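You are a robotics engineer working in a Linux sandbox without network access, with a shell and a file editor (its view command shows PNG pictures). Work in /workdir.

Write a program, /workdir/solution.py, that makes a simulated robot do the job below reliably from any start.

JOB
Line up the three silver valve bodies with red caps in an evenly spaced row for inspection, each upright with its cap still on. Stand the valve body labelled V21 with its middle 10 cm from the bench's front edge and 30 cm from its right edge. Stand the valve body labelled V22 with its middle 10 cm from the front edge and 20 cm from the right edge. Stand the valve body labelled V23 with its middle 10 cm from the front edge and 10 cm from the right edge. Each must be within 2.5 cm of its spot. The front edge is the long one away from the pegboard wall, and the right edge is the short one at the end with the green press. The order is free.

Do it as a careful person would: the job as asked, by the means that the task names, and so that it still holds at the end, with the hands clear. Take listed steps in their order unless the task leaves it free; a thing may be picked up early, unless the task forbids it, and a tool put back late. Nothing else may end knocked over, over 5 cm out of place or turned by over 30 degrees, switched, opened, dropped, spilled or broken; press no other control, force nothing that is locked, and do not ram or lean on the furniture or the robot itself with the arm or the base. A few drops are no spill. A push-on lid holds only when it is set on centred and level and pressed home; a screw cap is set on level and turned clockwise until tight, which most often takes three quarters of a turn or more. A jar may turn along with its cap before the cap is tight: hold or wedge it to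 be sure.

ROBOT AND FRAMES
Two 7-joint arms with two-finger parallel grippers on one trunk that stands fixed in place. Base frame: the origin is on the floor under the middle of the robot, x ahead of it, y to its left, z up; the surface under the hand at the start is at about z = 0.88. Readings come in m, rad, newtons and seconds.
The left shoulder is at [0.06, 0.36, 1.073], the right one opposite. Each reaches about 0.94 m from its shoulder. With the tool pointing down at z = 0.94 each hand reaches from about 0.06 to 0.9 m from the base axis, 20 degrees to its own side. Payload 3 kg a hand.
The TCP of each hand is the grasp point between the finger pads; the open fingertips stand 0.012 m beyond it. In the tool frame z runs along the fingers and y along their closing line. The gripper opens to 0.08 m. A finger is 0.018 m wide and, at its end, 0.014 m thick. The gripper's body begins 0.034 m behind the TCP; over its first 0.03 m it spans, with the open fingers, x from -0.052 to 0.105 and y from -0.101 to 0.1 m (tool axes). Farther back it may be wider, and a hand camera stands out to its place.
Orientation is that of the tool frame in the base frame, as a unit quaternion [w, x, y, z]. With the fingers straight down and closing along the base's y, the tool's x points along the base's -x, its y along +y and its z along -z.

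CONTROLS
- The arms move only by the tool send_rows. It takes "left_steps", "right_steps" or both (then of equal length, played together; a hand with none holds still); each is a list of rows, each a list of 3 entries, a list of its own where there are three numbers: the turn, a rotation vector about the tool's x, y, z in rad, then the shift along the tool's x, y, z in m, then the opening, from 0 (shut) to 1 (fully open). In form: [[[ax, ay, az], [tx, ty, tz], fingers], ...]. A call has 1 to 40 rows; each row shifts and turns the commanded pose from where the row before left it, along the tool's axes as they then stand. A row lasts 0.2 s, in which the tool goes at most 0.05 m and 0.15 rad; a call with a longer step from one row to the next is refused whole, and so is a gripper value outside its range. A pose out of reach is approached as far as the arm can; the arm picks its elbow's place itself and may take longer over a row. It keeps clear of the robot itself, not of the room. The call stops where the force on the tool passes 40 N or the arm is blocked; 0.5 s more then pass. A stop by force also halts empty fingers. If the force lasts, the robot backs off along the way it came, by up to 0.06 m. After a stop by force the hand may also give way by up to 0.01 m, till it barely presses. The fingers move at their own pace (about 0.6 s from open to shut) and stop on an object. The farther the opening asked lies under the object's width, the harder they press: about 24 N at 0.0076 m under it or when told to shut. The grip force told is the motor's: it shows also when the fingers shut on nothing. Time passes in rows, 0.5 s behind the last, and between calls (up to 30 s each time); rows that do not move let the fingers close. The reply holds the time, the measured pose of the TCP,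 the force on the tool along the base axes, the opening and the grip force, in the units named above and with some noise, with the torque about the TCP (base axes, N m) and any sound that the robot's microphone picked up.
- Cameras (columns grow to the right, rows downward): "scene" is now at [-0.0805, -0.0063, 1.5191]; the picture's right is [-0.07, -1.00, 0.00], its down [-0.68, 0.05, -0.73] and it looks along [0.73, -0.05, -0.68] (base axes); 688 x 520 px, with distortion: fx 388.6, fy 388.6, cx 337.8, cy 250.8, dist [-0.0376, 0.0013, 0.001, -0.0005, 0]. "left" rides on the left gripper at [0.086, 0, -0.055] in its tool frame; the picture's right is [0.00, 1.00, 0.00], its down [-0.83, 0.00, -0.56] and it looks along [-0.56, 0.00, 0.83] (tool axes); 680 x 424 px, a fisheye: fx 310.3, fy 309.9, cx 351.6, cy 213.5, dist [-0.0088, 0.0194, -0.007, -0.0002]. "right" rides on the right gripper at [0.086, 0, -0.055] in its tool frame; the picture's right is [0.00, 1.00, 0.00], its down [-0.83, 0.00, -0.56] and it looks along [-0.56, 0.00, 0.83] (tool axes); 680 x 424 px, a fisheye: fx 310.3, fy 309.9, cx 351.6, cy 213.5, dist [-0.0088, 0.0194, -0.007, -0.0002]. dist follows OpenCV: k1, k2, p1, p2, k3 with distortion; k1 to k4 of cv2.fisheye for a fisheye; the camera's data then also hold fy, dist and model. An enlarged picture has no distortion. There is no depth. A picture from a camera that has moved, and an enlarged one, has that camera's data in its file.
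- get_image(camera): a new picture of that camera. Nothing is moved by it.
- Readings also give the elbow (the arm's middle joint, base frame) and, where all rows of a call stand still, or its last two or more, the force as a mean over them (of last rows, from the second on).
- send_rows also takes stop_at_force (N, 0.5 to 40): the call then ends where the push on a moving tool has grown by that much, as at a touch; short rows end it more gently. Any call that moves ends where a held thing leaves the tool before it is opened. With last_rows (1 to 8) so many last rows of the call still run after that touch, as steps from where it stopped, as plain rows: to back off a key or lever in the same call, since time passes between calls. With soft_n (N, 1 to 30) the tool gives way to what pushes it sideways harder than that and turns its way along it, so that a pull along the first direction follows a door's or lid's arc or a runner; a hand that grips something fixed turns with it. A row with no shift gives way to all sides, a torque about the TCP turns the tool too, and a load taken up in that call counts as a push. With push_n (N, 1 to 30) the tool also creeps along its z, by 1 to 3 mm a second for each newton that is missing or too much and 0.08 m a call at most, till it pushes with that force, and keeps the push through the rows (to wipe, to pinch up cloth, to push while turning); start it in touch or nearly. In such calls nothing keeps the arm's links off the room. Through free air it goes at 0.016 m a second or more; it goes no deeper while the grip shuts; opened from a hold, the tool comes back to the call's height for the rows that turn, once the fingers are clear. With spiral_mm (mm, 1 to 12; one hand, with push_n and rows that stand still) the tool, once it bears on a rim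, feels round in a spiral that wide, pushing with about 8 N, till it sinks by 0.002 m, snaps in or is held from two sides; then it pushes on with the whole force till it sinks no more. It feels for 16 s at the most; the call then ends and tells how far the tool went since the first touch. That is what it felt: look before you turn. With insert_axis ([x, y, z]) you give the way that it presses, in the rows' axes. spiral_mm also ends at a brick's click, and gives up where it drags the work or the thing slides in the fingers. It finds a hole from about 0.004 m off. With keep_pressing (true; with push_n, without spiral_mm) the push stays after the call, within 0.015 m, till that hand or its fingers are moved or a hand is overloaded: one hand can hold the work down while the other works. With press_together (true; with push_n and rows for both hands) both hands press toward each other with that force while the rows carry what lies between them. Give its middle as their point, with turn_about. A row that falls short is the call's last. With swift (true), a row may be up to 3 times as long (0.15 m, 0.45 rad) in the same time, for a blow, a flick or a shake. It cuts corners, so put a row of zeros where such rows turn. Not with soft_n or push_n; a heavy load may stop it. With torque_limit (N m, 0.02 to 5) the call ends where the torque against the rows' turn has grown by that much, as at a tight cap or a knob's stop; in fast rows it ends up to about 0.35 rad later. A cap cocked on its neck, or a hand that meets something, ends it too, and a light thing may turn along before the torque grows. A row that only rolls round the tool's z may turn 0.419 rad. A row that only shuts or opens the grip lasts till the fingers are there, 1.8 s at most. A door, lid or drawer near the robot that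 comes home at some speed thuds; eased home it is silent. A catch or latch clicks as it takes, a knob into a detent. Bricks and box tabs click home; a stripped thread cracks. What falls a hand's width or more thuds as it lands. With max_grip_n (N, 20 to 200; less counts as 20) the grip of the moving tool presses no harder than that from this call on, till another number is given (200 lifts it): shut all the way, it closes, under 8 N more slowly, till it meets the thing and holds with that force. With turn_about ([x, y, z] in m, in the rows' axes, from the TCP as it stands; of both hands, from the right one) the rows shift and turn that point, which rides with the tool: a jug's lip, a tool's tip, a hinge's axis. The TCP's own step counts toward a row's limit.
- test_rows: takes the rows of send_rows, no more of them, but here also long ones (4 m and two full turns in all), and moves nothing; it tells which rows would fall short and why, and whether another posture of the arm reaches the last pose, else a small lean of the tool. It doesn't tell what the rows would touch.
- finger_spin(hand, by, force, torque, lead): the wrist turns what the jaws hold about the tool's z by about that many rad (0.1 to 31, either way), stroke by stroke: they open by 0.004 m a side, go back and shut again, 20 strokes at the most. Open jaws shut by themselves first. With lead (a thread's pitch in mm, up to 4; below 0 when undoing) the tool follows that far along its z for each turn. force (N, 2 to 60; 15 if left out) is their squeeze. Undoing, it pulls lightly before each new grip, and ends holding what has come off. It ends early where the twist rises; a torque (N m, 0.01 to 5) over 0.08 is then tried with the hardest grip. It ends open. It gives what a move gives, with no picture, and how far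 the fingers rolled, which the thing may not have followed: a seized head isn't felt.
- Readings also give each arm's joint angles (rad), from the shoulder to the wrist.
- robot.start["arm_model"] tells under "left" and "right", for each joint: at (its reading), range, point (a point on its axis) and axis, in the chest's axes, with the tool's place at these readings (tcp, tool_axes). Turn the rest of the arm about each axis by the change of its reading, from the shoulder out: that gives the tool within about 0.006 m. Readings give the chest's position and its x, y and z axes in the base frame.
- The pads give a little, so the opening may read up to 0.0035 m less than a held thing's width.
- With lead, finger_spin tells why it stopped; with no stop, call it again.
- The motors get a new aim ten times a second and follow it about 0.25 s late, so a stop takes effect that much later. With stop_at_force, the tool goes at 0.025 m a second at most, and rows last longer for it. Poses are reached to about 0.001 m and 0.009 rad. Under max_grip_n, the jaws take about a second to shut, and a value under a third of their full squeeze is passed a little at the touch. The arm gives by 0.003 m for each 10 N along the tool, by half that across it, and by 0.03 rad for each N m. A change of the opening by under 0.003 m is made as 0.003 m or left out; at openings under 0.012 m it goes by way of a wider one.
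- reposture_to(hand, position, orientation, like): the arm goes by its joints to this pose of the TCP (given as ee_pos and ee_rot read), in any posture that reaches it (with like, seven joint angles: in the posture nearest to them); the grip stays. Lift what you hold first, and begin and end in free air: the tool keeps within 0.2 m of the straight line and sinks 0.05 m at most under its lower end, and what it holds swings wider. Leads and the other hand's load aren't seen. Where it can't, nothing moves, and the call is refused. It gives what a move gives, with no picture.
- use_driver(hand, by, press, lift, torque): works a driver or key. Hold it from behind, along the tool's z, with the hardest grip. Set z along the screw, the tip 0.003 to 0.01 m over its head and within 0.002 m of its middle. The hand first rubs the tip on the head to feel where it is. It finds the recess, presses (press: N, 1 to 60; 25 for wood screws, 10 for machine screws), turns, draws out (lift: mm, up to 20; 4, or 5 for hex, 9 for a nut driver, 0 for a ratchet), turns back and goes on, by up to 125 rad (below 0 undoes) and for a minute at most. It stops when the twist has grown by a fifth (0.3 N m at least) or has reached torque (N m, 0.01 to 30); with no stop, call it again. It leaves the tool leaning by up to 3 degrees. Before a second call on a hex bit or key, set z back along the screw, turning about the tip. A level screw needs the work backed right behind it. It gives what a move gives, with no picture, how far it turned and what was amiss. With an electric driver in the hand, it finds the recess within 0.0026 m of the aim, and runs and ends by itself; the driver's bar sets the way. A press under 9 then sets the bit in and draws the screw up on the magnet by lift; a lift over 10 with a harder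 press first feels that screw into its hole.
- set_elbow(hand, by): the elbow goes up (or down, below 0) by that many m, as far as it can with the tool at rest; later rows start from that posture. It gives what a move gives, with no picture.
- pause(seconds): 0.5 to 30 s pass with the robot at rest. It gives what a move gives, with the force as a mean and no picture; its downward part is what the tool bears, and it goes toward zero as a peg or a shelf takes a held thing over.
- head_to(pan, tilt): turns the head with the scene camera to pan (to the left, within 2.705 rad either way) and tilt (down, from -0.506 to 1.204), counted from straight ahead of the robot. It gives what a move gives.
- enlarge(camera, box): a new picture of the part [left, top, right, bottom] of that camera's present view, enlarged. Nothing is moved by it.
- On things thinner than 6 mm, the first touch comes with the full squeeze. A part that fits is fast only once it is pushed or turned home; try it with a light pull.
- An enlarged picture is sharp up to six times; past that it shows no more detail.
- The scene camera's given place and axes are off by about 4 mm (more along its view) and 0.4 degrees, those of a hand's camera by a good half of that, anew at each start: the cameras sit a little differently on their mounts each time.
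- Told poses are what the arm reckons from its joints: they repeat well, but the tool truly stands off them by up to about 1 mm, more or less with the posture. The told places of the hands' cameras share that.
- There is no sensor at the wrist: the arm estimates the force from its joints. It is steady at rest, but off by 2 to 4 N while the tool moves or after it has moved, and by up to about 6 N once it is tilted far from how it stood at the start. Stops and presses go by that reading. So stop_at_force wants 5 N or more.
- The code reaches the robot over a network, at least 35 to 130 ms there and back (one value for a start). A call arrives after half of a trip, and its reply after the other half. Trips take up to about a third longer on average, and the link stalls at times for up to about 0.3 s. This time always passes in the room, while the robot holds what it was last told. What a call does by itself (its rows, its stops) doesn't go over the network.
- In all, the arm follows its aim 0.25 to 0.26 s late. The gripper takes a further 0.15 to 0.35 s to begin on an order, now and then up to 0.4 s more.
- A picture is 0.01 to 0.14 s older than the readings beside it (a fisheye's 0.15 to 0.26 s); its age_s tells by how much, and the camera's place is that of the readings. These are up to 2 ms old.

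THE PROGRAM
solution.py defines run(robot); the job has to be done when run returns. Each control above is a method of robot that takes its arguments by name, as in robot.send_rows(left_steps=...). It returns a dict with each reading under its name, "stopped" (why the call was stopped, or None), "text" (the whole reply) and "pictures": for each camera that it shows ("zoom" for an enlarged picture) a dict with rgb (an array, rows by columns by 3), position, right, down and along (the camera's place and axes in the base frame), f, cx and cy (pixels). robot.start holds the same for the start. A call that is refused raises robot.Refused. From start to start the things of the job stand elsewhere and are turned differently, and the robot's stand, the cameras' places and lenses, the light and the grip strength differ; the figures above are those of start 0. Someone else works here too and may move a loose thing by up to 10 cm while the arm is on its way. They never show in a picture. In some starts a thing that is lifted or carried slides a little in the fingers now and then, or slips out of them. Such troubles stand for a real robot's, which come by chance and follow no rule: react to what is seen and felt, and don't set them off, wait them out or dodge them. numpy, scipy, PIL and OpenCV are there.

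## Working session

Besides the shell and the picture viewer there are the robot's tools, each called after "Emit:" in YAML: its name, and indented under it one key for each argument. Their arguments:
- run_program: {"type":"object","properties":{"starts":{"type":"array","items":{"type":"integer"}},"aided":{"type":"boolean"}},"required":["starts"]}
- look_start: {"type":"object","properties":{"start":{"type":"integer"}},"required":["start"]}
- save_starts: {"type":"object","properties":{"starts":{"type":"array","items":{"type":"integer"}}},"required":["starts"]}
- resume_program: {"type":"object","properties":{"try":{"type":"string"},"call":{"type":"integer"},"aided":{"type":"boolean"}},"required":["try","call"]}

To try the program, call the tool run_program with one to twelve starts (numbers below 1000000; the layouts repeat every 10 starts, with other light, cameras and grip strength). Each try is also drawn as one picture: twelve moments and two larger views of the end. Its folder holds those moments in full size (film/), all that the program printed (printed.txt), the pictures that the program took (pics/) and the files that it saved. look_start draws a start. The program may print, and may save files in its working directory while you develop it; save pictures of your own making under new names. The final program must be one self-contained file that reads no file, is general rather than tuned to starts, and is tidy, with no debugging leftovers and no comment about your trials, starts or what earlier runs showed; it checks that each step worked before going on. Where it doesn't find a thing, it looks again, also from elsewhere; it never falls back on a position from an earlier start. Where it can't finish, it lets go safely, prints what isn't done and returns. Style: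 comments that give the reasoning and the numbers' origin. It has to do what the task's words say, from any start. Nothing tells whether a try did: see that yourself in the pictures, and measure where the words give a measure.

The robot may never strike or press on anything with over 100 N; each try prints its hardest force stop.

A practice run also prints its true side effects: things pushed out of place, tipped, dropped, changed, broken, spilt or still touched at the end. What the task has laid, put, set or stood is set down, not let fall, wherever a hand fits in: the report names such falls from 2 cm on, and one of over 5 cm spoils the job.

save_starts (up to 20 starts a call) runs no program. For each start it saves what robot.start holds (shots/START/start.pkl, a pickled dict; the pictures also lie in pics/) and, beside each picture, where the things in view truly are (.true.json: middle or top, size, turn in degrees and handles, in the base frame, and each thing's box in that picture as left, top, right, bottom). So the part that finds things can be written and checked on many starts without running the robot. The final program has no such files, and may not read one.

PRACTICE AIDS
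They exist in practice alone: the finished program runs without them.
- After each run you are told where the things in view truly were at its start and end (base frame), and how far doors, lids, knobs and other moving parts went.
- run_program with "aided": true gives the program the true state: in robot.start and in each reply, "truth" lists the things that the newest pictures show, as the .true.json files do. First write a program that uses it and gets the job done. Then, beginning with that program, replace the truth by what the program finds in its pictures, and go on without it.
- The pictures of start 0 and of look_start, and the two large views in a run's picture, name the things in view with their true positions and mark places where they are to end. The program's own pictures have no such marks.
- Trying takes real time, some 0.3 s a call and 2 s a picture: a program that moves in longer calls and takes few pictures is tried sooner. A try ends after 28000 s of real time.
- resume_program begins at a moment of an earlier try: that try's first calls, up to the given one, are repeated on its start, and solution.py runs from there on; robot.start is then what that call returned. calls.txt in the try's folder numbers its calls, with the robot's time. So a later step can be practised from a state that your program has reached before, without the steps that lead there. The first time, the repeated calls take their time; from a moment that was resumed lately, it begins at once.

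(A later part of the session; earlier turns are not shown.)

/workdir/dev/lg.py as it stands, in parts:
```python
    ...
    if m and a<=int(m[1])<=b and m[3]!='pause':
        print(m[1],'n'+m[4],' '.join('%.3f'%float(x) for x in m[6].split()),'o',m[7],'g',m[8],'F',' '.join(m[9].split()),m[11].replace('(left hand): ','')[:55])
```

Emit:
run_program:
  starts: [300,301,302,303,304,305,306,307,308,309,317,327]

```text
start 300: the program ran to its end; ended at 211 s after 135 calls; force stops 0; side effects: none; picture: runs/018_start300/film.png
truly, at the start (base frame, m): dispensing valve body middle [0.618, 0.011, 0.916], turned -115.0 degrees; workbench top top [1.188, 0.439, 0.88], turned -135.0 degrees; dispensing valve body middle [0.675, 0.181, 0.916], turned -165.0 degrees; dispensing valve body middle [0.717, 0.068, 0.916], turned -135.0 degrees; press ram middle [0.619, -0.272, 1.043], slid to 0.0 (shut 0.0, open 0.026); press lever middle [0.621, -0.352, 1.164], turned to -0.0 degrees (shut 0.0, open 105.0); bronze bush middle [0.537, -0.155, 0.912], slid to 0.0 (shut 0.0, open 0.01); dust cap middle [0.675, 0.18, 0.948], turned -165.0 degrees; bronze bush middle [0.601, -0.099, 0.912], slid to 0.0 (shut 0.0, open 0.01); stem guide block middle [0.537, -0.155, 0.895], turned -141.0 degrees; stem guide block middle [0.601, -0.099, 0.895], turned -127.0 degrees; vent button middle [0.754, -0.159, 0.932], slid to -0.0 (shut 0.0, open 0.003); dust cap middle [0.619, 0.011, 0.948], turned -115.0 degrees; dust cap middle [0.718, 0.067, 0.948], turned -135.0 degrees; test button middle [0.799, -0.113, 0.932], slid to -0.0 (shut 0.0, open 0.003); pressure regulator knob middle [0.881, -0.106, 1.094], turned to 0.0 degrees (shut 0.0, open 270.0)
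truly, at the end (base frame, m): dispensing valve body middle [0.495, 0.071, 0.916], turned -135.0 degrees; workbench top top [1.188, 0.439, 0.88], turned -135.0 degrees; dispensing valve body middle [0.423, 0.0, 0.916], turned -135.0 degrees; dispensing valve body middle [0.353, -0.07, 0.916], turned -135.0 degrees
truly, parts that move: press ram slides from 0 (shut) to 26 (open) mm: 0 at the start, 0 to 0 on the way, 0 at the end; press lever turns from 0 (shut) to 105 (open) degrees: -0 at the start, -0 to -0 on the way, -0 at the end; bronze bush slides from 0 (shut) to 10 (open) mm: 0 at the start, 0 to 0 on the way, 0 at the end; vent button slides from 0 (shut) to 3 (open) mm: -0 at the start, -0 to -0 on the way, -0 at the end; test button slides from 0 (shut) to 3 (open) mm: -0 at the start, -0 to -0 on the way, -0 at the end; pressure regulator knob turns from 0 (shut) to 270 (open) degrees: 0 at the start, 0 to 0 on the way, 0 at the end; tester power switch turns from -25 (shut) to 25 (open) degrees: -25 at the start, -25 to -25 on the way, -25 at the end; clamp pad slides from 0 (shut) to 3 (open) mm: -0 at the start, -0 to -0 on the way, -0 at the end
V21: in place, 30.3 cm from the right edge and 10.1 cm from the front edge
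V22: in place, 20.1 cm from the right edge and 10.0 cm from the front edge
V23: in place, 10.1 cm from the right edge and 10.0 cm from the front edge

start 301: the program ran to its end; ended at 206 s after 132 calls; force stops 0; side effects: none; picture: runs/018_start301/film.png
truly, at the start (base frame, m): dispensing valve body middle [0.65, 0.0, 0.916], turned -115.0 degrees; workbench top top [1.223, 0.474, 0.88], turned -135.0 degrees; dispensing valve body middle [0.707, 0.171, 0.916], turned -165.0 degrees; dispensing valve body middle [0.749, 0.057, 0.916], turned -135.0 degrees; press ram middle [0.654, -0.237, 1.043], slid to 0.0 (shut 0.0, open 0.026); bronze bush middle [0.569, -0.166, 0.912], slid to 0.0 (shut 0.0, open 0.01); stem guide block middle [0.569, -0.166, 0.895], turned -141.0 degrees; press lever middle [0.656, -0.317, 1.164], turned to -0.0 degrees (shut 0.0, open 105.0); bronze bush middle [0.633, -0.109, 0.912], slid to 0.0 (shut 0.0, open 0.01); dust cap middle [0.707, 0.17, 0.948], turned -165.0 degrees; stem guide block middle [0.633, -0.109, 0.895], turned -127.0 degrees; dust cap middle [0.651, 0.0, 0.948], turned -115.0 degrees; dust cap middle [0.75, 0.057, 0.948], turned -135.0 degrees; vent button middle [0.79, -0.123, 0.932], slid to -0.0 (shut 0.0, open 0.003); hex key middle [0.866, 0.166, 0.881], turned -130.0 degrees; test button middle [0.835, -0.078, 0.932], slid to -0.0 (shut 0.0, open 0.003)
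truly, at the end (base frame, m): dispensing valve body middle [0.527, 0.105, 0.916], turned -135.0 degrees; workbench top top [1.223, 0.474, 0.88], turned -135.0 degrees; dispensing valve body middle [0.457, 0.034, 0.916], turned -135.0 degrees; dispensing valve body middle [0.387, -0.037, 0.916], turned -135.0 degrees
truly, parts that move: press ram slides from 0 (shut) to 26 (open) mm: 0 at the start, 0 to 0 on the way, 0 at the end; bronze bush slides from 0 (shut) to 10 (open) mm: 0 at the start, 0 to 0 on the way, 0 at the end; press lever turns from 0 (shut) to 105 (open) degrees: -0 at the start, -0 to -0 on the way, -0 at the end; vent button slides from 0 (shut) to 3 (open) mm: -0 at the start, -0 to -0 on the way, -0 at the end; test button slides from 0 (shut) to 3 (open) mm: -0 at the start, -0 to -0 on the way, -0 at the end; tester power switch turns from -25 (shut) to 25 (open) degrees: -25 at the start, -25 to -25 on the way, -25 at the end; clamp pad slides from 0 (shut) to 3 (open) mm: -0 at the start, -0 to -0 on the way, -0 at the end; pressure regulator knob turns from 0 (shut) to 270 (open) degrees: 0 at the start, 0 to 0 on the way, 0 at the end
V21: in place, 30.1 cm from the right edge and 10.0 cm from the front edge
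V22: in place, 20.0 cm from the right edge and 10.1 cm from the front edge
V23: in place, 9.8 cm from the right edge and 10.2 cm from the front edge

start 302: the program ran to its end; ended at 269 s after 180 calls; force stops 0; side effects: none; picture: runs/018_start302/film.png
truly, at the start (base frame, m): dispensing valve body middle [0.628, -0.05, 0.916], turned -115.0 degrees; workbench top top [1.259, 0.439, 0.88], turned -135.0 degrees; dispensing valve body middle [0.685, 0.12, 0.916], turned -165.0 degrees; dispensing valve body middle [0.727, 0.007, 0.916], turned -135.0 degrees; bronze bush middle [0.547, -0.216, 0.912], slid to 0.0 (shut 0.0, open 0.01); stem guide block middle [0.547, -0.216, 0.895], turned -141.0 degrees; bronze bush middle [0.611, -0.16, 0.912], slid to 0.0 (shut 0.0, open 0.01); press ram middle [0.689, -0.272, 1.043], slid to 0.0 (shut 0.0, open 0.026); stem guide block middle [0.611, -0.16, 0.895], turned -127.0 degrees; dust cap middle [0.629, -0.05, 0.948], turned -115.0 degrees; press lever middle [0.692, -0.352, 1.164], turned to -0.0 degrees (shut 0.0, open 105.0); dust cap middle [0.685, 0.12, 0.948], turned -165.0 degrees; dust cap middle [0.728, 0.007, 0.948], turned -135.0 degrees; vent button middle [0.825, -0.159, 0.932], slid to -0.0 (shut 0.0, open 0.003); test button middle [0.87, -0.113, 0.932], slid to -0.0 (shut 0.0, open 0.003)
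truly, at the end (base frame, m): dispensing valve body middle [0.565, 0.074, 0.916], turned -135.0 degrees; workbench top top [1.259, 0.439, 0.88], turned -135.0 degrees; dispensing valve body middle [0.495, 0.003, 0.916], turned -135.0 degrees; dispensing valve body middle [0.424, -0.067, 0.916], turned -135.0 degrees
truly, parts that move: bronze bush slides from 0 (shut) to 10 (open) mm: 0 at the start, 0 to 0 on the way, 0 at the end; press ram slides from 0 (shut) to 26 (open) mm: 0 at the start, 0 to 0 on the way, 0 at the end; press lever turns from 0 (shut) to 105 (open) degrees: -0 at the start, -0 to -0 on the way, -0 at the end; vent button slides from 0 (shut) to 3 (open) mm: -0 at the start, -0 to -0 on the way, -0 at the end; test button slides from 0 (shut) to 3 (open) mm: -0 at the start, -0 to -0 on the way, -0 at the end; pressure regulator knob turns from 0 (shut) to 270 (open) degrees: 0 at the start, 0 to 0 on the way, 0 at the end; tester power switch turns from -25 (shut) to 25 (open) degrees: -25 at the start, -25 to -25 on the way, -25 at the end; top tool cabinet drawer slides from 0 (shut) to 475 (open) mm: 0 at the start, 0 to 0 on the way, 0 at the end
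V21: it slipped or met something on the way
V23: it slipped or met something on the way
V21: in place, 29.8 cm from the right edge and 9.8 cm from the front edge
V22: in place, 19.9 cm from the right edge and 9.9 cm from the front edge
V23: in place, 10.0 cm from the right edge and 9.8 cm from the front edge

start 303: the program ran to its end; ended at 347 s after 235 calls; force stops 0; side effects: none; picture: runs/018_start303/film.png
truly, at the start (base frame, m): dispensing valve body middle [0.617, 0.01, 0.916], turned -115.0 degrees; workbench top top [1.153, 0.403, 0.88], turned -135.0 degrees; dispensing valve body middle [0.674, 0.18, 0.916], turned -165.0 degrees; dispensing valve body middle [0.716, 0.066, 0.916], turned -135.0 degrees; press ram middle [0.583, -0.307, 1.043], slid to 0.0 (shut 0.0, open 0.026); press lever middle [0.586, -0.388, 1.164], turned to -0.0 degrees (shut 0.0, open 105.0); dust cap middle [0.674, 0.179, 0.948], turned -165.0 degrees; bronze bush middle [0.536, -0.157, 0.912], slid to 0.0 (shut 0.0, open 0.01); stem guide block middle [0.536, -0.157, 0.895], turned -141.0 degrees; vent button middle [0.719, -0.194, 0.932], slid to -0.0 (shut 0.0, open 0.003); bronze bush middle [0.6, -0.1, 0.912], slid to 0.0 (shut 0.0, open 0.01); stem guide block middle [0.6, -0.1, 0.895], turned -127.0 degrees; test button middle [0.764, -0.149, 0.932], slid to -0.0 (shut 0.0, open 0.003); pressure regulator knob middle [0.846, -0.141, 1.094], turned to 0.0 degrees (shut 0.0, open 270.0); dust cap middle [0.617, 0.009, 0.948], turned -115.0 degrees; dust cap middle [0.716, 0.066, 0.948], turned -135.0 degrees
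truly, at the end (base frame, m): dispensing valve body middle [0.46, 0.038, 0.916], turned -135.0 degrees; workbench top top [1.153, 0.403, 0.88], turned -135.0 degrees; dispensing valve body middle [0.388, -0.033, 0.916], turned -135.0 degrees; dispensing valve body middle [0.318, -0.104, 0.916], turned -135.0 degrees; press lever middle [0.586, -0.388, 1.164], turned to -0.0 degrees (shut 0.0, open 105.0)
truly, parts that move: press ram slides from 0 (shut) to 26 (open) mm: 0 at the start, 0 to 0 on the way, 0 at the end; press lever turns from 0 (shut) to 105 (open) degrees: -0 at the start, -0 to -0 on the way, -0 at the end; bronze bush slides from 0 (shut) to 10 (open) mm: 0 at the start, 0 to 0 on the way, 0 at the end; vent button slides from 0 (shut) to 3 (open) mm: -0 at the start, -0 to -0 on the way, -0 at the end; test button slides from 0 (shut) to 3 (open) mm: -0 at the start, -0 to -0 on the way, -0 at the end; pressure regulator knob turns from 0 (shut) to 270 (open) degrees: 0 at the start, 0 to 0 on the way, 0 at the end; tester power switch turns from -25 (shut) to 25 (open) degrees: -25 at the start, -25 to -25 on the way, -25 at the end; top tool cabinet drawer slides from 0 (shut) to 475 (open) mm: 0 at the start, 0 to 0 on the way, 0 at the end
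V23: it slipped or met something on the way
V22: it slipped or met something on the way
V22: it slipped or met something on the way
V22: it slipped or met something on the way
V21: in place, 29.8 cm from the right edge and 9.9 cm from the front edge
V22: in place, 19.9 cm from the right edge and 9.8 cm from the front edge
V23: in place, 10.0 cm from the right edge and 9.9 cm from the front edge

start 304: the program ran to its end; ended at 268 s after 182 calls; force stops 0; side effects: none; picture: runs/018_start304/film.png
truly, at the start (base frame, m): dispensing valve body middle [0.549, 0.031, 0.916], turned -115.0 degrees; workbench top top [1.188, 0.438, 0.88], turned -135.0 degrees; dispensing valve body middle [0.606, 0.201, 0.916], turned -165.0 degrees; dispensing valve body middle [0.648, 0.087, 0.916], turned -135.0 degrees; bronze bush middle [0.468, -0.136, 0.912], slid to 0.0 (shut 0.0, open 0.01); press ram middle [0.619, -0.272, 1.043], slid to 0.0 (shut 0.0, open 0.026); bronze bush middle [0.532, -0.079, 0.912], slid to 0.0 (shut 0.0, open 0.01); stem guide block middle [0.468, -0.136, 0.895], turned -141.0 degrees; stem guide block middle [0.532, -0.079, 0.895], turned -127.0 degrees; dust cap middle [0.606, 0.2, 0.948], turned -165.0 degrees; dust cap middle [0.549, 0.03, 0.948], turned -115.0 degrees; press lever middle [0.621, -0.352, 1.164], turned to -0.0 degrees (shut 0.0, open 105.0); vent button middle [0.754, -0.159, 0.932], slid to -0.0 (shut 0.0, open 0.003); dust cap middle [0.648, 0.087, 0.948], turned -135.0 degrees; test button middle [0.799, -0.113, 0.932], slid to -0.0 (shut 0.0, open 0.003); pressure regulator knob middle [0.881, -0.106, 1.094], turned to 0.0 degrees (shut 0.0, open 270.0)
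truly, at the end (base frame, m): dispensing valve body middle [0.498, 0.074, 0.916], turned -135.0 degrees; workbench top top [1.188, 0.438, 0.88], turned -135.0 degrees; dispensing valve body middle [0.427, 0.004, 0.916], turned -135.0 degrees; dispensing valve body middle [0.355, -0.066, 0.916], turned -135.0 degrees
truly, parts that move: bronze bush slides from 0 (shut) to 10 (open) mm: 0 at the start, 0 to 0 on the way, 0 at the end; press ram slides from 0 (shut) to 26 (open) mm: 0 at the start, 0 to 0 on the way, 0 at the end; press lever turns from 0 (shut) to 105 (open) degrees: -0 at the start, -0 to -0 on the way, -0 at the end; vent button slides from 0 (shut) to 3 (open) mm: -0 at the start, -0 to -0 on the way, -0 at the end; test button slides from 0 (shut) to 3 (open) mm: -0 at the start, -0 to -0 on the way, -0 at the end; pressure regulator knob turns from 0 (shut) to 270 (open) degrees: 0 at the start, 0 to 0 on the way, 0 at the end; tester power switch turns from -25 (shut) to 25 (open) degrees: -25 at the start, -25 to -25 on the way, -25 at the end; top tool cabinet drawer slides from 0 (shut) to 475 (open) mm: 0 at the start, 0 to 0 on the way, 0 at the end
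V22: it slipped or met something on the way
V22: it slipped or met something on the way
V21: in place, 30.3 cm from the right edge and 10.0 cm from the front edge
V22: in place, 20.4 cm from the right edge and 9.9 cm from the front edge
V23: in place, 10.5 cm from the right edge and 9.7 cm from the front edge

start 305: the program ran to its end; ended at 212 s after 137 calls; force stops 0; side effects: none; picture: runs/018_start305/film.png
truly, at the start (base frame, m): dispensing valve body middle [0.661, -0.017, 0.916], turned -115.0 degrees; workbench top top [1.223, 0.403, 0.88], turned -135.0 degrees; dispensing valve body middle [0.718, 0.153, 0.916], turned -165.0 degrees; dispensing valve body middle [0.76, 0.04, 0.916], turned -135.0 degrees; press ram middle [0.654, -0.307, 1.043], slid to 0.0 (shut 0.0, open 0.026); press lever middle [0.656, -0.388, 1.164], turned to -0.0 degrees (shut 0.0, open 105.0); bronze bush middle [0.58, -0.184, 0.912], slid to 0.0 (shut 0.0, open 0.01); dust cap middle [0.718, 0.152, 0.948], turned -165.0 degrees; vent button middle [0.79, -0.194, 0.932], slid to -0.0 (shut 0.0, open 0.003); bronze bush middle [0.643, -0.127, 0.912], slid to 0.0 (shut 0.0, open 0.01); stem guide block middle [0.58, -0.184, 0.895], turned -141.0 degrees; stem guide block middle [0.643, -0.127, 0.895], turned -127.0 degrees; pressure regulator knob middle [0.916, -0.141, 1.094], turned to 0.0 degrees (shut 0.0, open 270.0); test button middle [0.835, -0.149, 0.932], slid to -0.0 (shut 0.0, open 0.003); dust cap middle [0.661, -0.018, 0.948], turned -115.0 degrees; air valve lever middle [0.957, -0.295, 1.162], turned to 0.0 degrees (shut 0.0, open 90.0)
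truly, at the end (base frame, m): dispensing valve body middle [0.53, 0.039, 0.916], turned -135.0 degrees; workbench top top [1.223, 0.403, 0.88], turned -135.0 degrees; dispensing valve body middle [0.46, -0.035, 0.916], turned -135.0 degrees; dispensing valve body middle [0.389, -0.105, 0.916], turned -135.0 degrees
truly, parts that move: press ram slides from 0 (shut) to 26 (open) mm: 0 at the start, 0 to 0 on the way, 0 at the end; press lever turns from 0 (shut) to 105 (open) degrees: -0 at the start, -0 to -0 on the way, -0 at the end; bronze bush slides from 0 (shut) to 10 (open) mm: 0 at the start, 0 to 0 on the way, 0 at the end; vent button slides from 0 (shut) to 3 (open) mm: -0 at the start, -0 to -0 on the way, -0 at the end; pressure regulator knob turns from 0 (shut) to 270 (open) degrees: 0 at the start, 0 to 0 on the way, 0 at the end; test button slides from 0 (shut) to 3 (open) mm: -0 at the start, -0 to -0 on the way, -0 at the end; air valve lever turns from 0 (shut) to 90 (open) degrees: 0 at the start, 0 to 0 on the way, 0 at the end; tester power switch turns from -25 (shut) to 25 (open) degrees: -25 at the start, -25 to -25 on the way, -25 at the end
V21: in place, 30.1 cm from the right edge and 9.8 cm from the front edge
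V22: in place, 20.0 cm from the right edge and 10.1 cm from the front edge
V23: in place, 10.1 cm from the right edge and 10.0 cm from the front edge

start 306: the program ran to its end; ended at 209 s after 134 calls; force stops 0; side effects: none; picture: runs/018_start306/film.png
truly, at the start (base frame, m): dispensing valve body middle [0.579, -0.07, 0.916], turned -115.0 degrees; workbench top top [1.153, 0.403, 0.88], turned -135.0 degrees; dispensing valve body middle [0.636, 0.1, 0.916], turned -165.0 degrees; dispensing valve body middle [0.678, -0.014, 0.916], turned -135.0 degrees; press ram middle [0.583, -0.307, 1.043], slid to 0.0 (shut 0.0, open 0.026); bronze bush middle [0.499, -0.237, 0.912], slid to 0.0 (shut 0.0, open 0.01); stem guide block middle [0.499, -0.237, 0.895], turned -141.0 degrees; bronze bush middle [0.562, -0.18, 0.912], slid to 0.0 (shut 0.0, open 0.01); press lever middle [0.586, -0.388, 1.164], turned to -0.0 degrees (shut 0.0, open 105.0); stem guide block middle [0.562, -0.18, 0.895], turned -127.0 degrees; dust cap middle [0.58, -0.071, 0.948], turned -115.0 degrees; vent button middle [0.719, -0.194, 0.932], slid to -0.0 (shut 0.0, open 0.003); dust cap middle [0.636, 0.099, 0.948], turned -165.0 degrees; test button middle [0.764, -0.149, 0.932], slid to -0.0 (shut 0.0, open 0.003); dust cap middle [0.679, -0.014, 0.948], turned -135.0 degrees; pressure regulator knob middle [0.846, -0.141, 1.094], turned to 0.0 degrees (shut 0.0, open 270.0)
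truly, at the end (base frame, m): dispensing valve body middle [0.459, 0.037, 0.916], turned -135.0 degrees; workbench top top [1.153, 0.403, 0.88], turned -135.0 degrees; dispensing valve body middle [0.389, -0.036, 0.916], turned -135.0 degrees; dispensing valve body middle [0.317, -0.104, 0.916], turned -135.0 degrees; press lever middle [0.586, -0.388, 1.164], turned to -0.0 degrees (shut 0.0, open 105.0)
truly, parts that move: press ram slides from 0 (shut) to 26 (open) mm: 0 at the start, 0 to 0 on the way, 0 at the end; bronze bush slides from 0 (shut) to 10 (open) mm: 0 at the start, 0 to 0 on the way, 0 at the end; press lever turns from 0 (shut) to 105 (open) degrees: -0 at the start, -0 to -0 on the way, -0 at the end; vent button slides from 0 (shut) to 3 (open) mm: -0 at the start, -0 to -0 on the way, -0 at the end; test button slides from 0 (shut) to 3 (open) mm: -0 at the start, -0 to -0 on the way, -0 at the end; pressure regulator knob turns from 0 (shut) to 270 (open) degrees: 0 at the start, 0 to 0 on the way, 0 at the end; tester power switch turns from -25 (shut) to 25 (open) degrees: -25 at the start, -25 to -25 on the way, -25 at the end; air valve lever turns from 0 (shut) to 90 (open) degrees: 0 at the start, 0 to 0 on the way, 0 at the end
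V21: in place, 29.7 cm from the right edge and 9.8 cm from the front edge
V22: in place, 19.8 cm from the right edge and 10.0 cm from the front edge
V23: in place, 10.0 cm from the right edge and 9.7 cm from the front edge

start 307: the program ran to its end; ended at 432 s after 300 calls; force stops 0; side effects: none; picture: runs/018_start307/film.png
truly, at the start (base frame, m): dispensing valve body middle [0.516, -0.092, 0.916], turned -115.0 degrees; workbench top top [1.153, 0.403, 0.88], turned -135.0 degrees; dispensing valve body middle [0.573, 0.078, 0.916], turned -165.0 degrees; dispensing valve body middle [0.615, -0.035, 0.916], turned -135.0 degrees; press ram middle [0.583, -0.308, 1.043], slid to 0.0 (shut 0.0, open 0.026); bronze bush middle [0.435, -0.258, 0.912], slid to 0.0 (shut 0.0, open 0.01); dust cap middle [0.573, 0.078, 0.948], turned -165.0 degrees; press lever middle [0.585, -0.388, 1.164], turned to -0.0 degrees (shut 0.0, open 105.0); bronze bush middle [0.499, -0.202, 0.912], slid to 0.0 (shut 0.0, open 0.01); stem guide block middle [0.435, -0.258, 0.895], turned -141.0 degrees; stem guide block middle [0.499, -0.202, 0.895], turned -127.0 degrees; dust cap middle [0.516, -0.092, 0.948], turned -115.0 degrees; dust cap middle [0.615, -0.035, 0.948], turned -135.0 degrees; vent button middle [0.719, -0.194, 0.932], slid to -0.0 (shut 0.0, open 0.003); hex key middle [0.795, 0.095, 0.881], turned -130.0 degrees; test button middle [0.764, -0.149, 0.932], slid to -0.0 (shut 0.0, open 0.003)
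truly, at the end (base frame, m): dispensing valve body middle [0.457, 0.034, 0.916], turned -135.0 degrees; workbench top top [1.153, 0.403, 0.88], turned -135.0 degrees; dispensing valve body middle [0.386, -0.036, 0.916], turned -135.0 degrees; dispensing valve body middle [0.315, -0.107, 0.916], turned -135.0 degrees; press lever middle [0.585, -0.388, 1.164], turned to -0.0 degrees (shut 0.0, open 105.0)
truly, parts that move: press ram slides from 0 (shut) to 26 (open) mm: 0 at the start, 0 to 0 on the way, 0 at the end; bronze bush slides from 0 (shut) to 10 (open) mm: 0 at the start, 0 to 0 on the way, 0 at the end; press lever turns from 0 (shut) to 105 (open) degrees: -0 at the start, -0 to -0 on the way, -0 at the end; vent button slides from 0 (shut) to 3 (open) mm: -0 at the start, -0 to -0 on the way, -0 at the end; test button slides from 0 (shut) to 3 (open) mm: -0 at the start, -0 to -0 on the way, -0 at the end; pressure regulator knob turns from 0 (shut) to 270 (open) degrees: 0 at the start, 0 to 0 on the way, 0 at the end; tester power switch turns from -25 (shut) to 25 (open) degrees: -25 at the start, -25 to -25 on the way, -25 at the end; clamp pad slides from 0 (shut) to 3 (open) mm: -0 at the start, -0 to -0 on the way, -0 at the end
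V23: it slipped or met something on the way
V23: it slipped or met something on the way
V23: it slipped or met something on the way
V23: it slipped or met something on the way
V23: it slipped or met something on the way
V23: it slipped or met something on the way
V23: it slipped or met something on the way
V21: in place, 29.8 cm from the right edge and 10.0 cm from the front edge
V22: in place, 19.8 cm from the right edge and 10.0 cm from the front edge
V23: in place, 9.7 cm from the right edge and 10.0 cm from the front edge

start 308: the program ran to its end; ended at 278 s after 179 calls; force stops 0; side effects: none; picture: runs/018_start308/film.png
truly, at the start (base frame, m): dispensing valve body middle [0.509, 0.0, 0.916], turned -115.0 degrees; workbench top top [1.153, 0.403, 0.88], turned -135.0 degrees; dispensing valve body middle [0.566, 0.17, 0.916], turned -165.0 degrees; dispensing valve body middle [0.608, 0.056, 0.916], turned -135.0 degrees; press ram middle [0.583, -0.308, 1.043], slid to 0.0 (shut 0.0, open 0.026); press lever middle [0.585, -0.388, 1.164], turned to -0.0 degrees (shut 0.0, open 105.0); dust cap middle [0.566, 0.169, 0.948], turned -165.0 degrees; vent button middle [0.719, -0.194, 0.932], slid to -0.0 (shut 0.0, open 0.003); pressure regulator knob middle [0.846, -0.141, 1.094], turned to 0.0 degrees (shut 0.0, open 270.0); test button middle [0.764, -0.149, 0.932], slid to -0.0 (shut 0.0, open 0.003); dust cap middle [0.609, 0.056, 0.948], turned -135.0 degrees; bronze bush middle [0.492, -0.11, 0.912], slid to 0.0 (shut 0.0, open 0.01); stem guide block middle [0.492, -0.11, 0.895], turned -127.0 degrees; tester power switch middle [0.813, -0.089, 0.928], turned to -25.0 degrees (shut -25.0, open 25.0); bronze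 bush middle [0.429, -0.167, 0.912], slid to 0.0 (shut 0.0, open 0.01); dust cap middle [0.51, -0.001, 0.948], turned -115.0 degrees
truly, at the end (base frame, m): dispensing valve body middle [0.458, 0.036, 0.916], turned -135.0 degrees; workbench top top [1.153, 0.403, 0.88], turned -135.0 degrees; dispensing valve body middle [0.387, -0.035, 0.916], turned -135.0 degrees; dispensing valve body middle [0.318, -0.105, 0.916], turned -135.0 degrees; press lever middle [0.585, -0.388, 1.164], turned to -0.0 degrees (shut 0.0, open 105.0)
truly, parts that move: press ram slides from 0 (shut) to 26 (open) mm: 0 at the start, 0 to 0 on the way, 0 at the end; press lever turns from 0 (shut) to 105 (open) degrees: -0 at the start, -0 to -0 on the way, -0 at the end; vent button slides from 0 (shut) to 3 (open) mm: -0 at the start, -0 to -0 on the way, -0 at the end; pressure regulator knob turns from 0 (shut) to 270 (open) degrees: 0 at the start, 0 to 0 on the way, 0 at the end; test button slides from 0 (shut) to 3 (open) mm: -0 at the start, -0 to -0 on the way, -0 at the end; bronze bush slides from 0 (shut) to 10 (open) mm: 0 at the start, 0 to 0 on the way, 0 at the end; tester power switch turns from -25 (shut) to 25 (open) degrees: -25 at the start, -25 to -25 on the way, -25 at the end; clamp pad slides from 0 (shut) to 3 (open) mm: -0 at the start, -0 to -0 on the way, -0 at the end
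V23: it slipped or met something on the way
V22: it slipped or met something on the way
V21: in place, 29.9 cm from the right edge and 9.9 cm from the front edge
V22: in place, 20.0 cm from the right edge and 9.9 cm from the front edge
V23: in place, 10.1 cm from the right edge and 9.9 cm from the front edge

start 309: the program ran to its end; ended at 219 s after 139 calls; force stops 0; side effects: none; picture: runs/018_start309/film.png
truly, at the start (base frame, m): dispensing valve body middle [0.607, 0.0, 0.916], turned -115.0 degrees; workbench top top [1.153, 0.403, 0.88], turned -135.0 degrees; dispensing valve body middle [0.664, 0.171, 0.916], turned -165.0 degrees; dispensing valve body middle [0.707, 0.057, 0.916], turned -135.0 degrees; press ram middle [0.583, -0.307, 1.043], slid to 0.0 (shut 0.0, open 0.026); dust cap middle [0.665, 0.17, 0.948], turned -165.0 degrees; press lever middle [0.586, -0.388, 1.164], turned to -0.0 degrees (shut 0.0, open 105.0); pressure regulator knob middle [0.846, -0.141, 1.094], turned to 0.0 degrees (shut 0.0, open 270.0); vent button middle [0.719, -0.194, 0.932], slid to -0.0 (shut 0.0, open 0.003); test button middle [0.764, -0.149, 0.932], slid to -0.0 (shut 0.0, open 0.003); bronze bush middle [0.59, -0.109, 0.912], slid to 0.0 (shut 0.0, open 0.01); dust cap middle [0.707, 0.057, 0.948], turned -135.0 degrees; bronze bush middle [0.527, -0.166, 0.912], slid to 0.0 (shut 0.0, open 0.01); stem guide block middle [0.59, -0.109, 0.895], turned -127.0 degrees; stem guide block middle [0.527, -0.166, 0.895], turned -141.0 degrees; dust cap middle [0.608, 0.0, 0.948], turned -115.0 degrees
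truly, at the end (base frame, m): dispensing valve body middle [0.461, 0.037, 0.916], turned -135.0 degrees; workbench top top [1.153, 0.403, 0.88], turned -135.0 degrees; dispensing valve body middle [0.389, -0.032, 0.916], turned -135.0 degrees; dispensing valve body middle [0.318, -0.104, 0.916], turned -135.0 degrees; press lever middle [0.586, -0.388, 1.164], turned to -0.0 degrees (shut 0.0, open 105.0)
truly, parts that move: press ram slides from 0 (shut) to 26 (open) mm: 0 at the start, 0 to 0 on the way, 0 at the end; press lever turns from 0 (shut) to 105 (open) degrees: -0 at the start, -0 to -0 on the way, -0 at the end; pressure regulator knob turns from 0 (shut) to 270 (open) degrees: 0 at the start, 0 to 0 on the way, 0 at the end; vent button slides from 0 (shut) to 3 (open) mm: -0 at the start, -0 to -0 on the way, -0 at the end; test button slides from 0 (shut) to 3 (open) mm: -0 at the start, -0 to -0 on the way, -0 at the end; bronze bush slides from 0 (shut) to 10 (open) mm: 0 at the start, 0 to 0 on the way, 0 at the end; tester power switch turns from -25 (shut) to 25 (open) degrees: -25 at the start, -25 to -25 on the way, -25 at the end; clamp pad slides from 0 (shut) to 3 (open) mm: -0 at the start, -0 to -0 on the way, -0 at the end
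V21: in place, 29.5 cm from the right edge and 9.8 cm from the front edge
V22: in place, 19.8 cm from the right edge and 9.7 cm from the front edge
V23: in place, 10.0 cm from the right edge and 9.8 cm from the front edge

start 317: the program ran to its end; ended at 198 s after 128 calls; force stops 0; side effects: none; picture: runs/018_start317/film.png
truly, at the start (base frame, m): dispensing valve body middle [0.516, -0.092, 0.916], turned -115.0 degrees; workbench top top [1.153, 0.403, 0.88], turned -135.0 degrees; dispensing valve body middle [0.573, 0.078, 0.916], turned -165.0 degrees; dispensing valve body middle [0.615, -0.035, 0.916], turned -135.0 degrees; press ram middle [0.583, -0.308, 1.043], slid to 0.0 (shut 0.0, open 0.026); press lever middle [0.585, -0.388, 1.164], turned to -0.0 degrees (shut 0.0, open 105.0); vent button middle [0.719, -0.194, 0.932], slid to -0.0 (shut 0.0, open 0.003); dust cap middle [0.573, 0.078, 0.948], turned -165.0 degrees; test button middle [0.764, -0.149, 0.932], slid to -0.0 (shut 0.0, open 0.003); pressure regulator knob middle [0.846, -0.141, 1.094], turned to 0.0 degrees (shut 0.0, open 270.0); bronze bush middle [0.499, -0.202, 0.912], slid to 0.0 (shut 0.0, open 0.01); stem guide block middle [0.499, -0.202, 0.895], turned -127.0 degrees; dust cap middle [0.516, -0.092, 0.948], turned -115.0 degrees; dust cap middle [0.615, -0.035, 0.948], turned -135.0 degrees; bronze bush middle [0.435, -0.258, 0.912], slid to 0.0 (shut 0.0, open 0.01); tester power switch middle [0.813, -0.089, 0.928], turned to -25.0 degrees (shut -25.0, open 25.0)
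truly, at the end (base frame, m): dispensing valve body middle [0.459, 0.038, 0.916], turned -135.0 degrees; workbench top top [1.153, 0.403, 0.88], turned -135.0 degrees; dispensing valve body middle [0.388, -0.035, 0.916], turned -135.0 degrees; dispensing valve body middle [0.319, -0.105, 0.916], turned -135.0 degrees; press lever middle [0.585, -0.388, 1.164], turned to -0.0 degrees (shut 0.0, open 105.0)
truly, parts that move: press ram slides from 0 (shut) to 26 (open) mm: 0 at the start, 0 to 0 on the way, 0 at the end; press lever turns from 0 (shut) to 105 (open) degrees: -0 at the start, -0 to -0 on the way, -0 at the end; vent button slides from 0 (shut) to 3 (open) mm: -0 at the start, -0 to -0 on the way, -0 at the end; test button slides from 0 (shut) to 3 (open) mm: -0 at the start, -0 to -0 on the way, -0 at the end; pressure regulator knob turns from 0 (shut) to 270 (open) degrees: 0 at the start, 0 to 0 on the way, 0 at the end; bronze bush slides from 0 (shut) to 10 (open) mm: 0 at the start, 0 to 0 on the way, 0 at the end; tester power switch turns from -25 (shut) to 25 (open) degrees: -25 at the start, -25 to -25 on the way, -25 at the end; clamp pad slides from 0 (shut) to 3 (open) mm: -0 at the start, -0 to -0 on the way, -0 at the end
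V21: in place, 30.0 cm from the right edge and 9.8 cm from the front edge
V22: in place, 20.0 cm from the right edge and 9.9 cm from the front edge
V23: in place, 10.1 cm from the right edge and 9.9 cm from the front edge

start 327: the program ran to its end; ended at 205 s after 128 calls; force stops 0; side effects: none; picture: runs/018_start327/film.png
truly, at the start (base frame, m): dispensing valve body middle [0.516, -0.092, 0.916], turned -115.0 degrees; workbench top top [1.153, 0.403, 0.88], turned -135.0 degrees; dispensing valve body middle [0.573, 0.078, 0.916], turned -165.0 degrees; dispensing valve body middle [0.615, -0.035, 0.916], turned -135.0 degrees; press ram middle [0.583, -0.308, 1.043], slid to 0.0 (shut 0.0, open 0.026); press lever middle [0.585, -0.388, 1.164], turned to -0.0 degrees (shut 0.0, open 105.0); dust cap middle [0.573, 0.078, 0.948], turned -165.0 degrees; bronze bush middle [0.499, -0.202, 0.912], slid to 0.0 (shut 0.0, open 0.01); bronze bush middle [0.435, -0.258, 0.912], slid to 0.0 (shut 0.0, open 0.01); dust cap middle [0.516, -0.092, 0.948], turned -115.0 degrees; stem guide block middle [0.499, -0.202, 0.895], turned -127.0 degrees; stem guide block middle [0.435, -0.258, 0.895], turned -141.0 degrees; dust cap middle [0.615, -0.035, 0.948], turned -135.0 degrees; vent button middle [0.719, -0.194, 0.932], slid to -0.0 (shut 0.0, open 0.003); test button middle [0.764, -0.149, 0.932], slid to -0.0 (shut 0.0, open 0.003); hex key middle [0.795, 0.095, 0.881], turned -130.0 degrees
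truly, at the end (base frame, m): dispensing valve body middle [0.459, 0.036, 0.916], turned -135.0 degrees; workbench top top [1.153, 0.403, 0.88], turned -135.0 degrees; dispensing valve body middle [0.387, -0.033, 0.916], turned -136.0 degrees; dispensing valve body middle [0.316, -0.104, 0.916], turned -135.0 degrees; press lever middle [0.585, -0.388, 1.164], turned to -0.0 degrees (shut 0.0, open 105.0)
truly, parts that move: press ram slides from 0 (shut) to 26 (open) mm: 0 at the start, 0 to 0 on the way, 0 at the end; press lever turns from 0 (shut) to 105 (open) degrees: -0 at the start, -0 to -0 on the way, -0 at the end; bronze bush slides from 0 (shut) to 10 (open) mm: 0 at the start, 0 to 0 on the way, 0 at the end; vent button slides from 0 (shut) to 3 (open) mm: -0 at the start, -0 to -0 on the way, -0 at the end; test button slides from 0 (shut) to 3 (open) mm: -0 at the start, -0 to -0 on the way, -0 at the end; pressure regulator knob turns from 0 (shut) to 270 (open) degrees: 0 at the start, 0 to 0 on the way, 0 at the end; tester power switch turns from -25 (shut) to 25 (open) degrees: -25 at the start, -25 to -25 on the way, -25 at the end; clamp pad slides from 0 (shut) to 3 (open) mm: -0 at the start, -0 to -0 on the way, -0 at the end
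V21: in place, 29.9 cm from the right edge and 9.9 cm from the front edge
V22: in place, 20.0 cm from the right edge and 9.8 cm from the front edge
V23: in place, 10.0 cm from the right edge and 9.8 cm from the front edge
```

```bash
cd /workdir && cp dev/main.py solution.py
```

```text
(no output)
```

```bash
cd /workdir && grep -v TEXT runs/018_start307/log.txt | grep -E "ask=0.0290|ask=0.05[0-9]" | sed 's/send_rows left//; s/T=\[[^]]*\]//; s/(left hand): //' | cut -c1-170 | head -70
```

```text
29 t=59.4  n=1 ask=0.0290 pos=[0.5706 0.0769 0.9269] open=0.0379 grip=19.5 F=[-0.5  1.6  0.9]   
30 t=61.2  n=6 ask=0.0290 pos=[0.5702 0.0772 0.955 ] open=0.0379 grip=19.7 F=[-1.1 -0.1 -4.9]   
31 t=62.9  n=6 ask=0.0290 pos=[0.5476 0.0667 0.9564] open=0.0379 grip=19.2 F=[-1.2 -0.6 -3.6]   
32 t=64.7  n=6 ask=0.0290 pos=[0.5216 0.0584 0.9558] open=0.0379 grip=19.2 F=[-1.8  0.9 -3.9]   
33 t=66.4  n=6 ask=0.0290 pos=[0.4987 0.0412 0.9563] open=0.0379 grip=19.7 F=[-0.3  0.1 -4.9]   
34 t=68.2  n=6 ask=0.0290 pos=[0.4726 0.0358 0.9566] open=0.0379 grip=19.4 F=[-0.2 -0.4 -3.5]   
35 t=70.0  n=6 ask=0.0290 pos=[0.4505 0.0197 0.9555] open=0.0379 grip=20.2 F=[-1.7  1.5 -3.2]   
36 t=71.7  n=6 ask=0.0290 pos=[0.4279 0.0035 0.9558] open=0.0379 grip=19.6 F=[-0.5  0.  -3.3]   
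37 t=73.5  n=6 ask=0.0290 pos=[ 0.4072 -0.0154  0.9559] open=0.0379 grip=19.5 F=[-0.6 -0.7 -4.8]   
38 t=75.3  n=6 ask=0.0290 pos=[ 0.3863 -0.0362  0.9558] open=0.0379 grip=19.8 F=[-0.4  0.6 -4.3]   
39 t=78.5  n=12 ask=0.0290 pos=[ 0.3867 -0.0367  0.9268] open=0.0379 grip=18.8 F=[-1.6  0.3 -2.7]  stopped in row 12 the force on the tool changed by as much as was asked
62 t=107.4  n=1 ask=0.0290 pos=[ 0.5156 -0.0934  0.9266] open=0.0379 grip=19.6 F=[0.4 0.2 1.4]   
63 t=109.1  n=6 ask=0.0290 pos=[ 0.515  -0.0939  0.9558] open=0.0379 grip=20.1 F=[-1.3 -0.7 -5.1]   
64 t=110.7  n=5 ask=0.0290 pos=[ 0.5108 -0.0692  0.9563] open=0.0379 grip=19.8 F=[-0.6 -0.1 -4.4]   
65 t=112.3  n=5 ask=0.0290 pos=[ 0.5039 -0.047   0.9549] open=0.0379 grip=19.7 F=[-0.4 -1.7 -4.1]   
66 t=113.8  n=5 ask=0.0290 pos=[ 0.4954 -0.026   0.9561] open=0.0379 grip=19.9 F=[-0.6 -1.1 -2.6]   
67 t=115.4  n=5 ask=0.0290 pos=[ 0.4879 -0.0029  0.957 ] open=0.0379 grip=20.0 F=[-0.9  0.7 -4.7]   
68 t=116.9  n=5 ask=0.0290 pos=[0.4754 0.0159 0.9558] open=0.0379 grip=19.9 F=[-2.4  0.  -3. ]   
69 t=118.7  n=6 ask=0.0290 pos=[0.4573 0.0337 0.9553] open=0.0379 grip=19.3 F=[ 0.1 -0.5 -3.4]   
70 t=121.7  n=12 ask=0.0290 pos=[0.4576 0.0338 0.9268] open=0.0379 grip=20.3 F=[-0.5 -0.4 -3. ]  stopped in row 12 the force on the tool changed by as much as was asked; 
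93 t=150.6  n=1 ask=0.0290 pos=[ 0.6134 -0.0361  0.9264] open=0.0379 grip=19.9 F=[-1.9  2.   0.6]   
94 t=152.3  n=6 ask=0.0290 pos=[ 0.613  -0.0367  0.9553] open=0.0379 grip=19.7 F=[-1.2 -0.4 -4.6]   
95 t=154.1  n=6 ask=0.0290 pos=[ 0.5876 -0.0468  0.9554] open=0.0379 grip=19.8 F=[-0.9 -0.3 -4.5]   
96 t=156.1  n=6 ask=0.0290 pos=[ 0.5586 -0.0496  0.9576] open=0.0293 grip=0.3 F=[-1.9 -0.6  1.3]  stopped in row 6 the held thing left the tool; the commanded pose is now
97 t=157.4  n=1 ask=0.0553 pos=[ 0.5587 -0.0495  0.9576] open=0.0552 grip=0.2 F=[-1.   0.1  0.4]   
98 t=159.4  n=7 ask=0.0553 pos=[ 0.5583 -0.0493  1.0897] open=0.0552 grip=0.1 F=[-1.7 -0.6 -0.6]   
99 t=160.2  n=1 ask=0.0553 pos=[ 0.5381 -0.0288  1.0896] open=0.0552 grip=0.0 F=[-2.9 -0.4 -0.4]   
103 t=166.0  n=16 ask=0.0553 pos=[0.3499 0.551  1.2695] open=0.0552 grip=0.0 F=[-0.5 -0.6 -0.8]   
109 t=171.5  n=17 ask=0.0553 pos=[ 0.5452 -0.0386  1.0883] open=0.0552 grip=0.1 F=[-0.8 -0.1 -0.9]   
119 t=185.0  n=1 ask=0.0290 pos=[ 0.5629 -0.0622  0.927 ] open=0.0379 grip=19.3 F=[-0.8  1.7  1.7]   
120 t=186.8  n=6 ask=0.0290 pos=[ 0.5627 -0.0622  0.9552] open=0.0379 grip=19.3 F=[-1.7 -1.3 -4.1]   
121 t=188.0  n=6 ask=0.0290 pos=[ 0.5468 -0.0689  0.9561] open=0.0294 grip=0.7 F=[ 0.1  0.8 -1.5]  stopped in row 5 the held thing left the tool; the commanded pose is no
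122 t=189.2  n=1 ask=0.0554 pos=[ 0.5466 -0.069   0.956 ] open=0.0554 grip=0.0 F=[-0.5  0.1 -1.4]   
123 t=191.1  n=7 ask=0.0554 pos=[ 0.5466 -0.0689  1.0901] open=0.0554 grip=0.0 F=[-1.1 -0.3 -1.4]   
124 t=191.9  n=1 ask=0.0554 pos=[ 0.5288 -0.0457  1.0891] open=0.0554 grip=0.1 F=[-1.3  0.7 -0.7]   
128 t=197.9  n=17 ask=0.0554 pos=[0.3471 0.5494 1.2715] open=0.0554 grip=0.1 F=[-1.4 -0.2 -0.8]   
134 t=203.6  n=17 ask=0.0554 pos=[ 0.5361 -0.0483  1.0841] open=0.0554 grip=0.0 F=[-2.3  0.7 -1.1]   
144 t=216.8  n=1 ask=0.0290 pos=[ 0.5522 -0.0733  0.9266] open=0.0379 grip=18.8 F=[0.7 0.  1.1]   
145 t=218.5  n=6 ask=0.0290 pos=[ 0.5523 -0.0732  0.9562] open=0.0379 grip=18.7 F=[-1.5  0.  -4.4]   
146 t=220.5  n=6 ask=0.0290 pos=[ 0.5252 -0.0789  0.9553] open=0.0379 grip=18.8 F=[ 1.   0.5 -4.5]   
147 t=222.2  n=6 ask=0.0290 pos=[ 0.4996 -0.0824  0.9565] open=0.0379 grip=18.7 F=[-0.3 -0.4 -4.2]   
148 t=224.0  n=6 ask=0.0290 pos=[ 0.4765 -0.0959  0.9555] open=0.0379 grip=18.7 F=[-0.8  0.  -3.2]   
149 t=225.9  n=6 ask=0.0290 pos=[ 0.4563 -0.115   0.9562] open=0.0295 grip=0.3 F=[-0.5  0.6 -0.8]  stopped in row 6 the held thing left the tool; the commanded pose is no
150 t=227.1  n=1 ask=0.0555 pos=[ 0.4563 -0.115   0.9563] open=0.0554 grip=0.0 F=[-1.1  0.3 -0.6]   
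151 t=229.1  n=7 ask=0.0555 pos=[ 0.4563 -0.1147  1.0902] open=0.0554 grip=0.1 F=[-0.5 -0.7 -1.2]   
152 t=229.8  n=1 ask=0.0555 pos=[ 0.4365 -0.0926  1.089 ] open=0.0554 grip=0.0 F=[-2.1 -0.3 -1.4]   
156 t=236.6  n=17 ask=0.0555 pos=[0.3508 0.5484 1.2729] open=0.0554 grip=0.0 F=[-1.4 -0.5 -0.9]   
162 t=242.8  n=17 ask=0.0555 pos=[ 0.4397 -0.0914  1.0924] open=0.0554 grip=0.1 F=[-1.7 -0.9 -0.4]   
172 t=257.4  n=1 ask=0.0290 pos=[ 0.4578 -0.1148  0.9263] open=0.0379 grip=20.8 F=[0.1 0.3 0.3]   
173 t=259.2  n=6 ask=0.0290 pos=[ 0.4583 -0.1152  0.9553] open=0.0379 grip=20.6 F=[-1.5 -0.5 -3.7]   
174 t=261.0  n=6 ask=0.0290 pos=[ 0.4363 -0.128   0.9555] open=0.0379 grip=20.5 F=[-1.  -1.  -3.8]   
175 t=263.0  n=6 ask=0.0290 pos=[ 0.4136 -0.1439  0.9562] open=0.0286 grip=0.1 F=[ 0.2 -0.5 -0.1]  stopped in row 6 the held thing left the tool; the commanded pose is no
176 t=264.2  n=1 ask=0.0546 pos=[ 0.4136 -0.1439  0.9563] open=0.0546 grip=0.0 F=[-0.7 -1.   0.2]   
177 t=266.1  n=7 ask=0.0546 pos=[ 0.4133 -0.1433  1.0904] open=0.0546 grip=0.1 F=[-0.9  0.3 -2. ]   
178 t=266.9  n=1 ask=0.0546 pos=[ 0.3941 -0.1218  1.089 ] open=0.0546 grip=0.1 F=[-1.3 -0.8  0.2]   
182 t=273.8  n=18 ask=0.0546 pos=[0.3506 0.5491 1.271 ] open=0.0546 grip=0.1 F=[-0.8 -0.1 -0.7]   
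188 t=280.3  n=18 ask=0.0546 pos=[ 0.3964 -0.1204  1.089 ] open=0.0546 grip=0.0 F=[-1.4 -0.5  0.3]   
198 t=293.7  n=1 ask=0.0290 pos=[ 0.4146 -0.1436  0.9268] open=0.0379 grip=20.0 F=[-1.1 -0.4 -0.5]   
199 t=295.5  n=6 ask=0.0290 pos=[ 0.4148 -0.1437  0.9556] open=0.0379 grip=19.8 F=[-1.6 -0.9 -4.7]   
200 t=297.2  n=6 ask=0.0290 pos=[ 0.3874 -0.1462  0.956 ] open=0.0379 grip=20.4 F=[-1.2 -0.2 -4.3]   
201 t=298.4  n=6 ask=0.0290 pos=[ 0.3692 -0.1442  0.9564] open=0.0286 grip=0.1 F=[ 0.1 -1.5  0.1]  stopped in row 4 the held thing left the tool; the commanded pose is no
202 t=299.6  n=1 ask=0.0546 pos=[ 0.369  -0.1442  0.9565] open=0.0546 grip=0.0 F=[-0.2 -1.8 -0.2]   
203 t=301.5  n=7 ask=0.0546 pos=[ 0.3696 -0.1445  1.0902] open=0.0546 grip=0.0 F=[ 0.   0.6 -1.1]   
204 t=302.4  n=1 ask=0.0546 pos=[ 0.3483 -0.1231  1.089 ] open=0.0546 grip=0.0 F=[-1.   0.  -1.2]   
208 t=309.5  n=18 ask=0.0546 pos=[0.347  0.5494 1.2717] open=0.0546 grip=0.1 F=[-1.5 -1.6 -0.3]   
214 t=316.0  n=18 ask=0.0546 pos=[ 0.3665 -0.1365  1.092 ] open=0.0546 grip=0.2 F=[-2.6 -0.9 -1.5]   
224 t=330.4  n=1 ask=0.0290 pos=[ 0.3824 -0.1612  0.9271] open=0.0379 grip=20.2 F=[-0.8  0.   0. ]   
225 t=332.9  n=6 ask=0.0290 pos=[ 0.3824 -0.1607  0.9552] open=0.0354 grip=21.8 F=[-1.8  0.6 -5.4]   
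226 t=334.4  n=12 ask=0.0290 pos=[ 0.3828 -0.161   0.949 ] open=0.0354 grip=21.9 F=[-0.4 -1.  -2. ]  stopped in row 4 the force on the tool changed by as much as was aske
227 t=335.4  n=9 ask=0.0290 pos=[ 0.382  -0.1614  0.9488] open=0.0354 grip=22.1 F=[-0.2 -0.3 -2.8]  stopped in row 3 the force on the tool changed by as much as was asked
```

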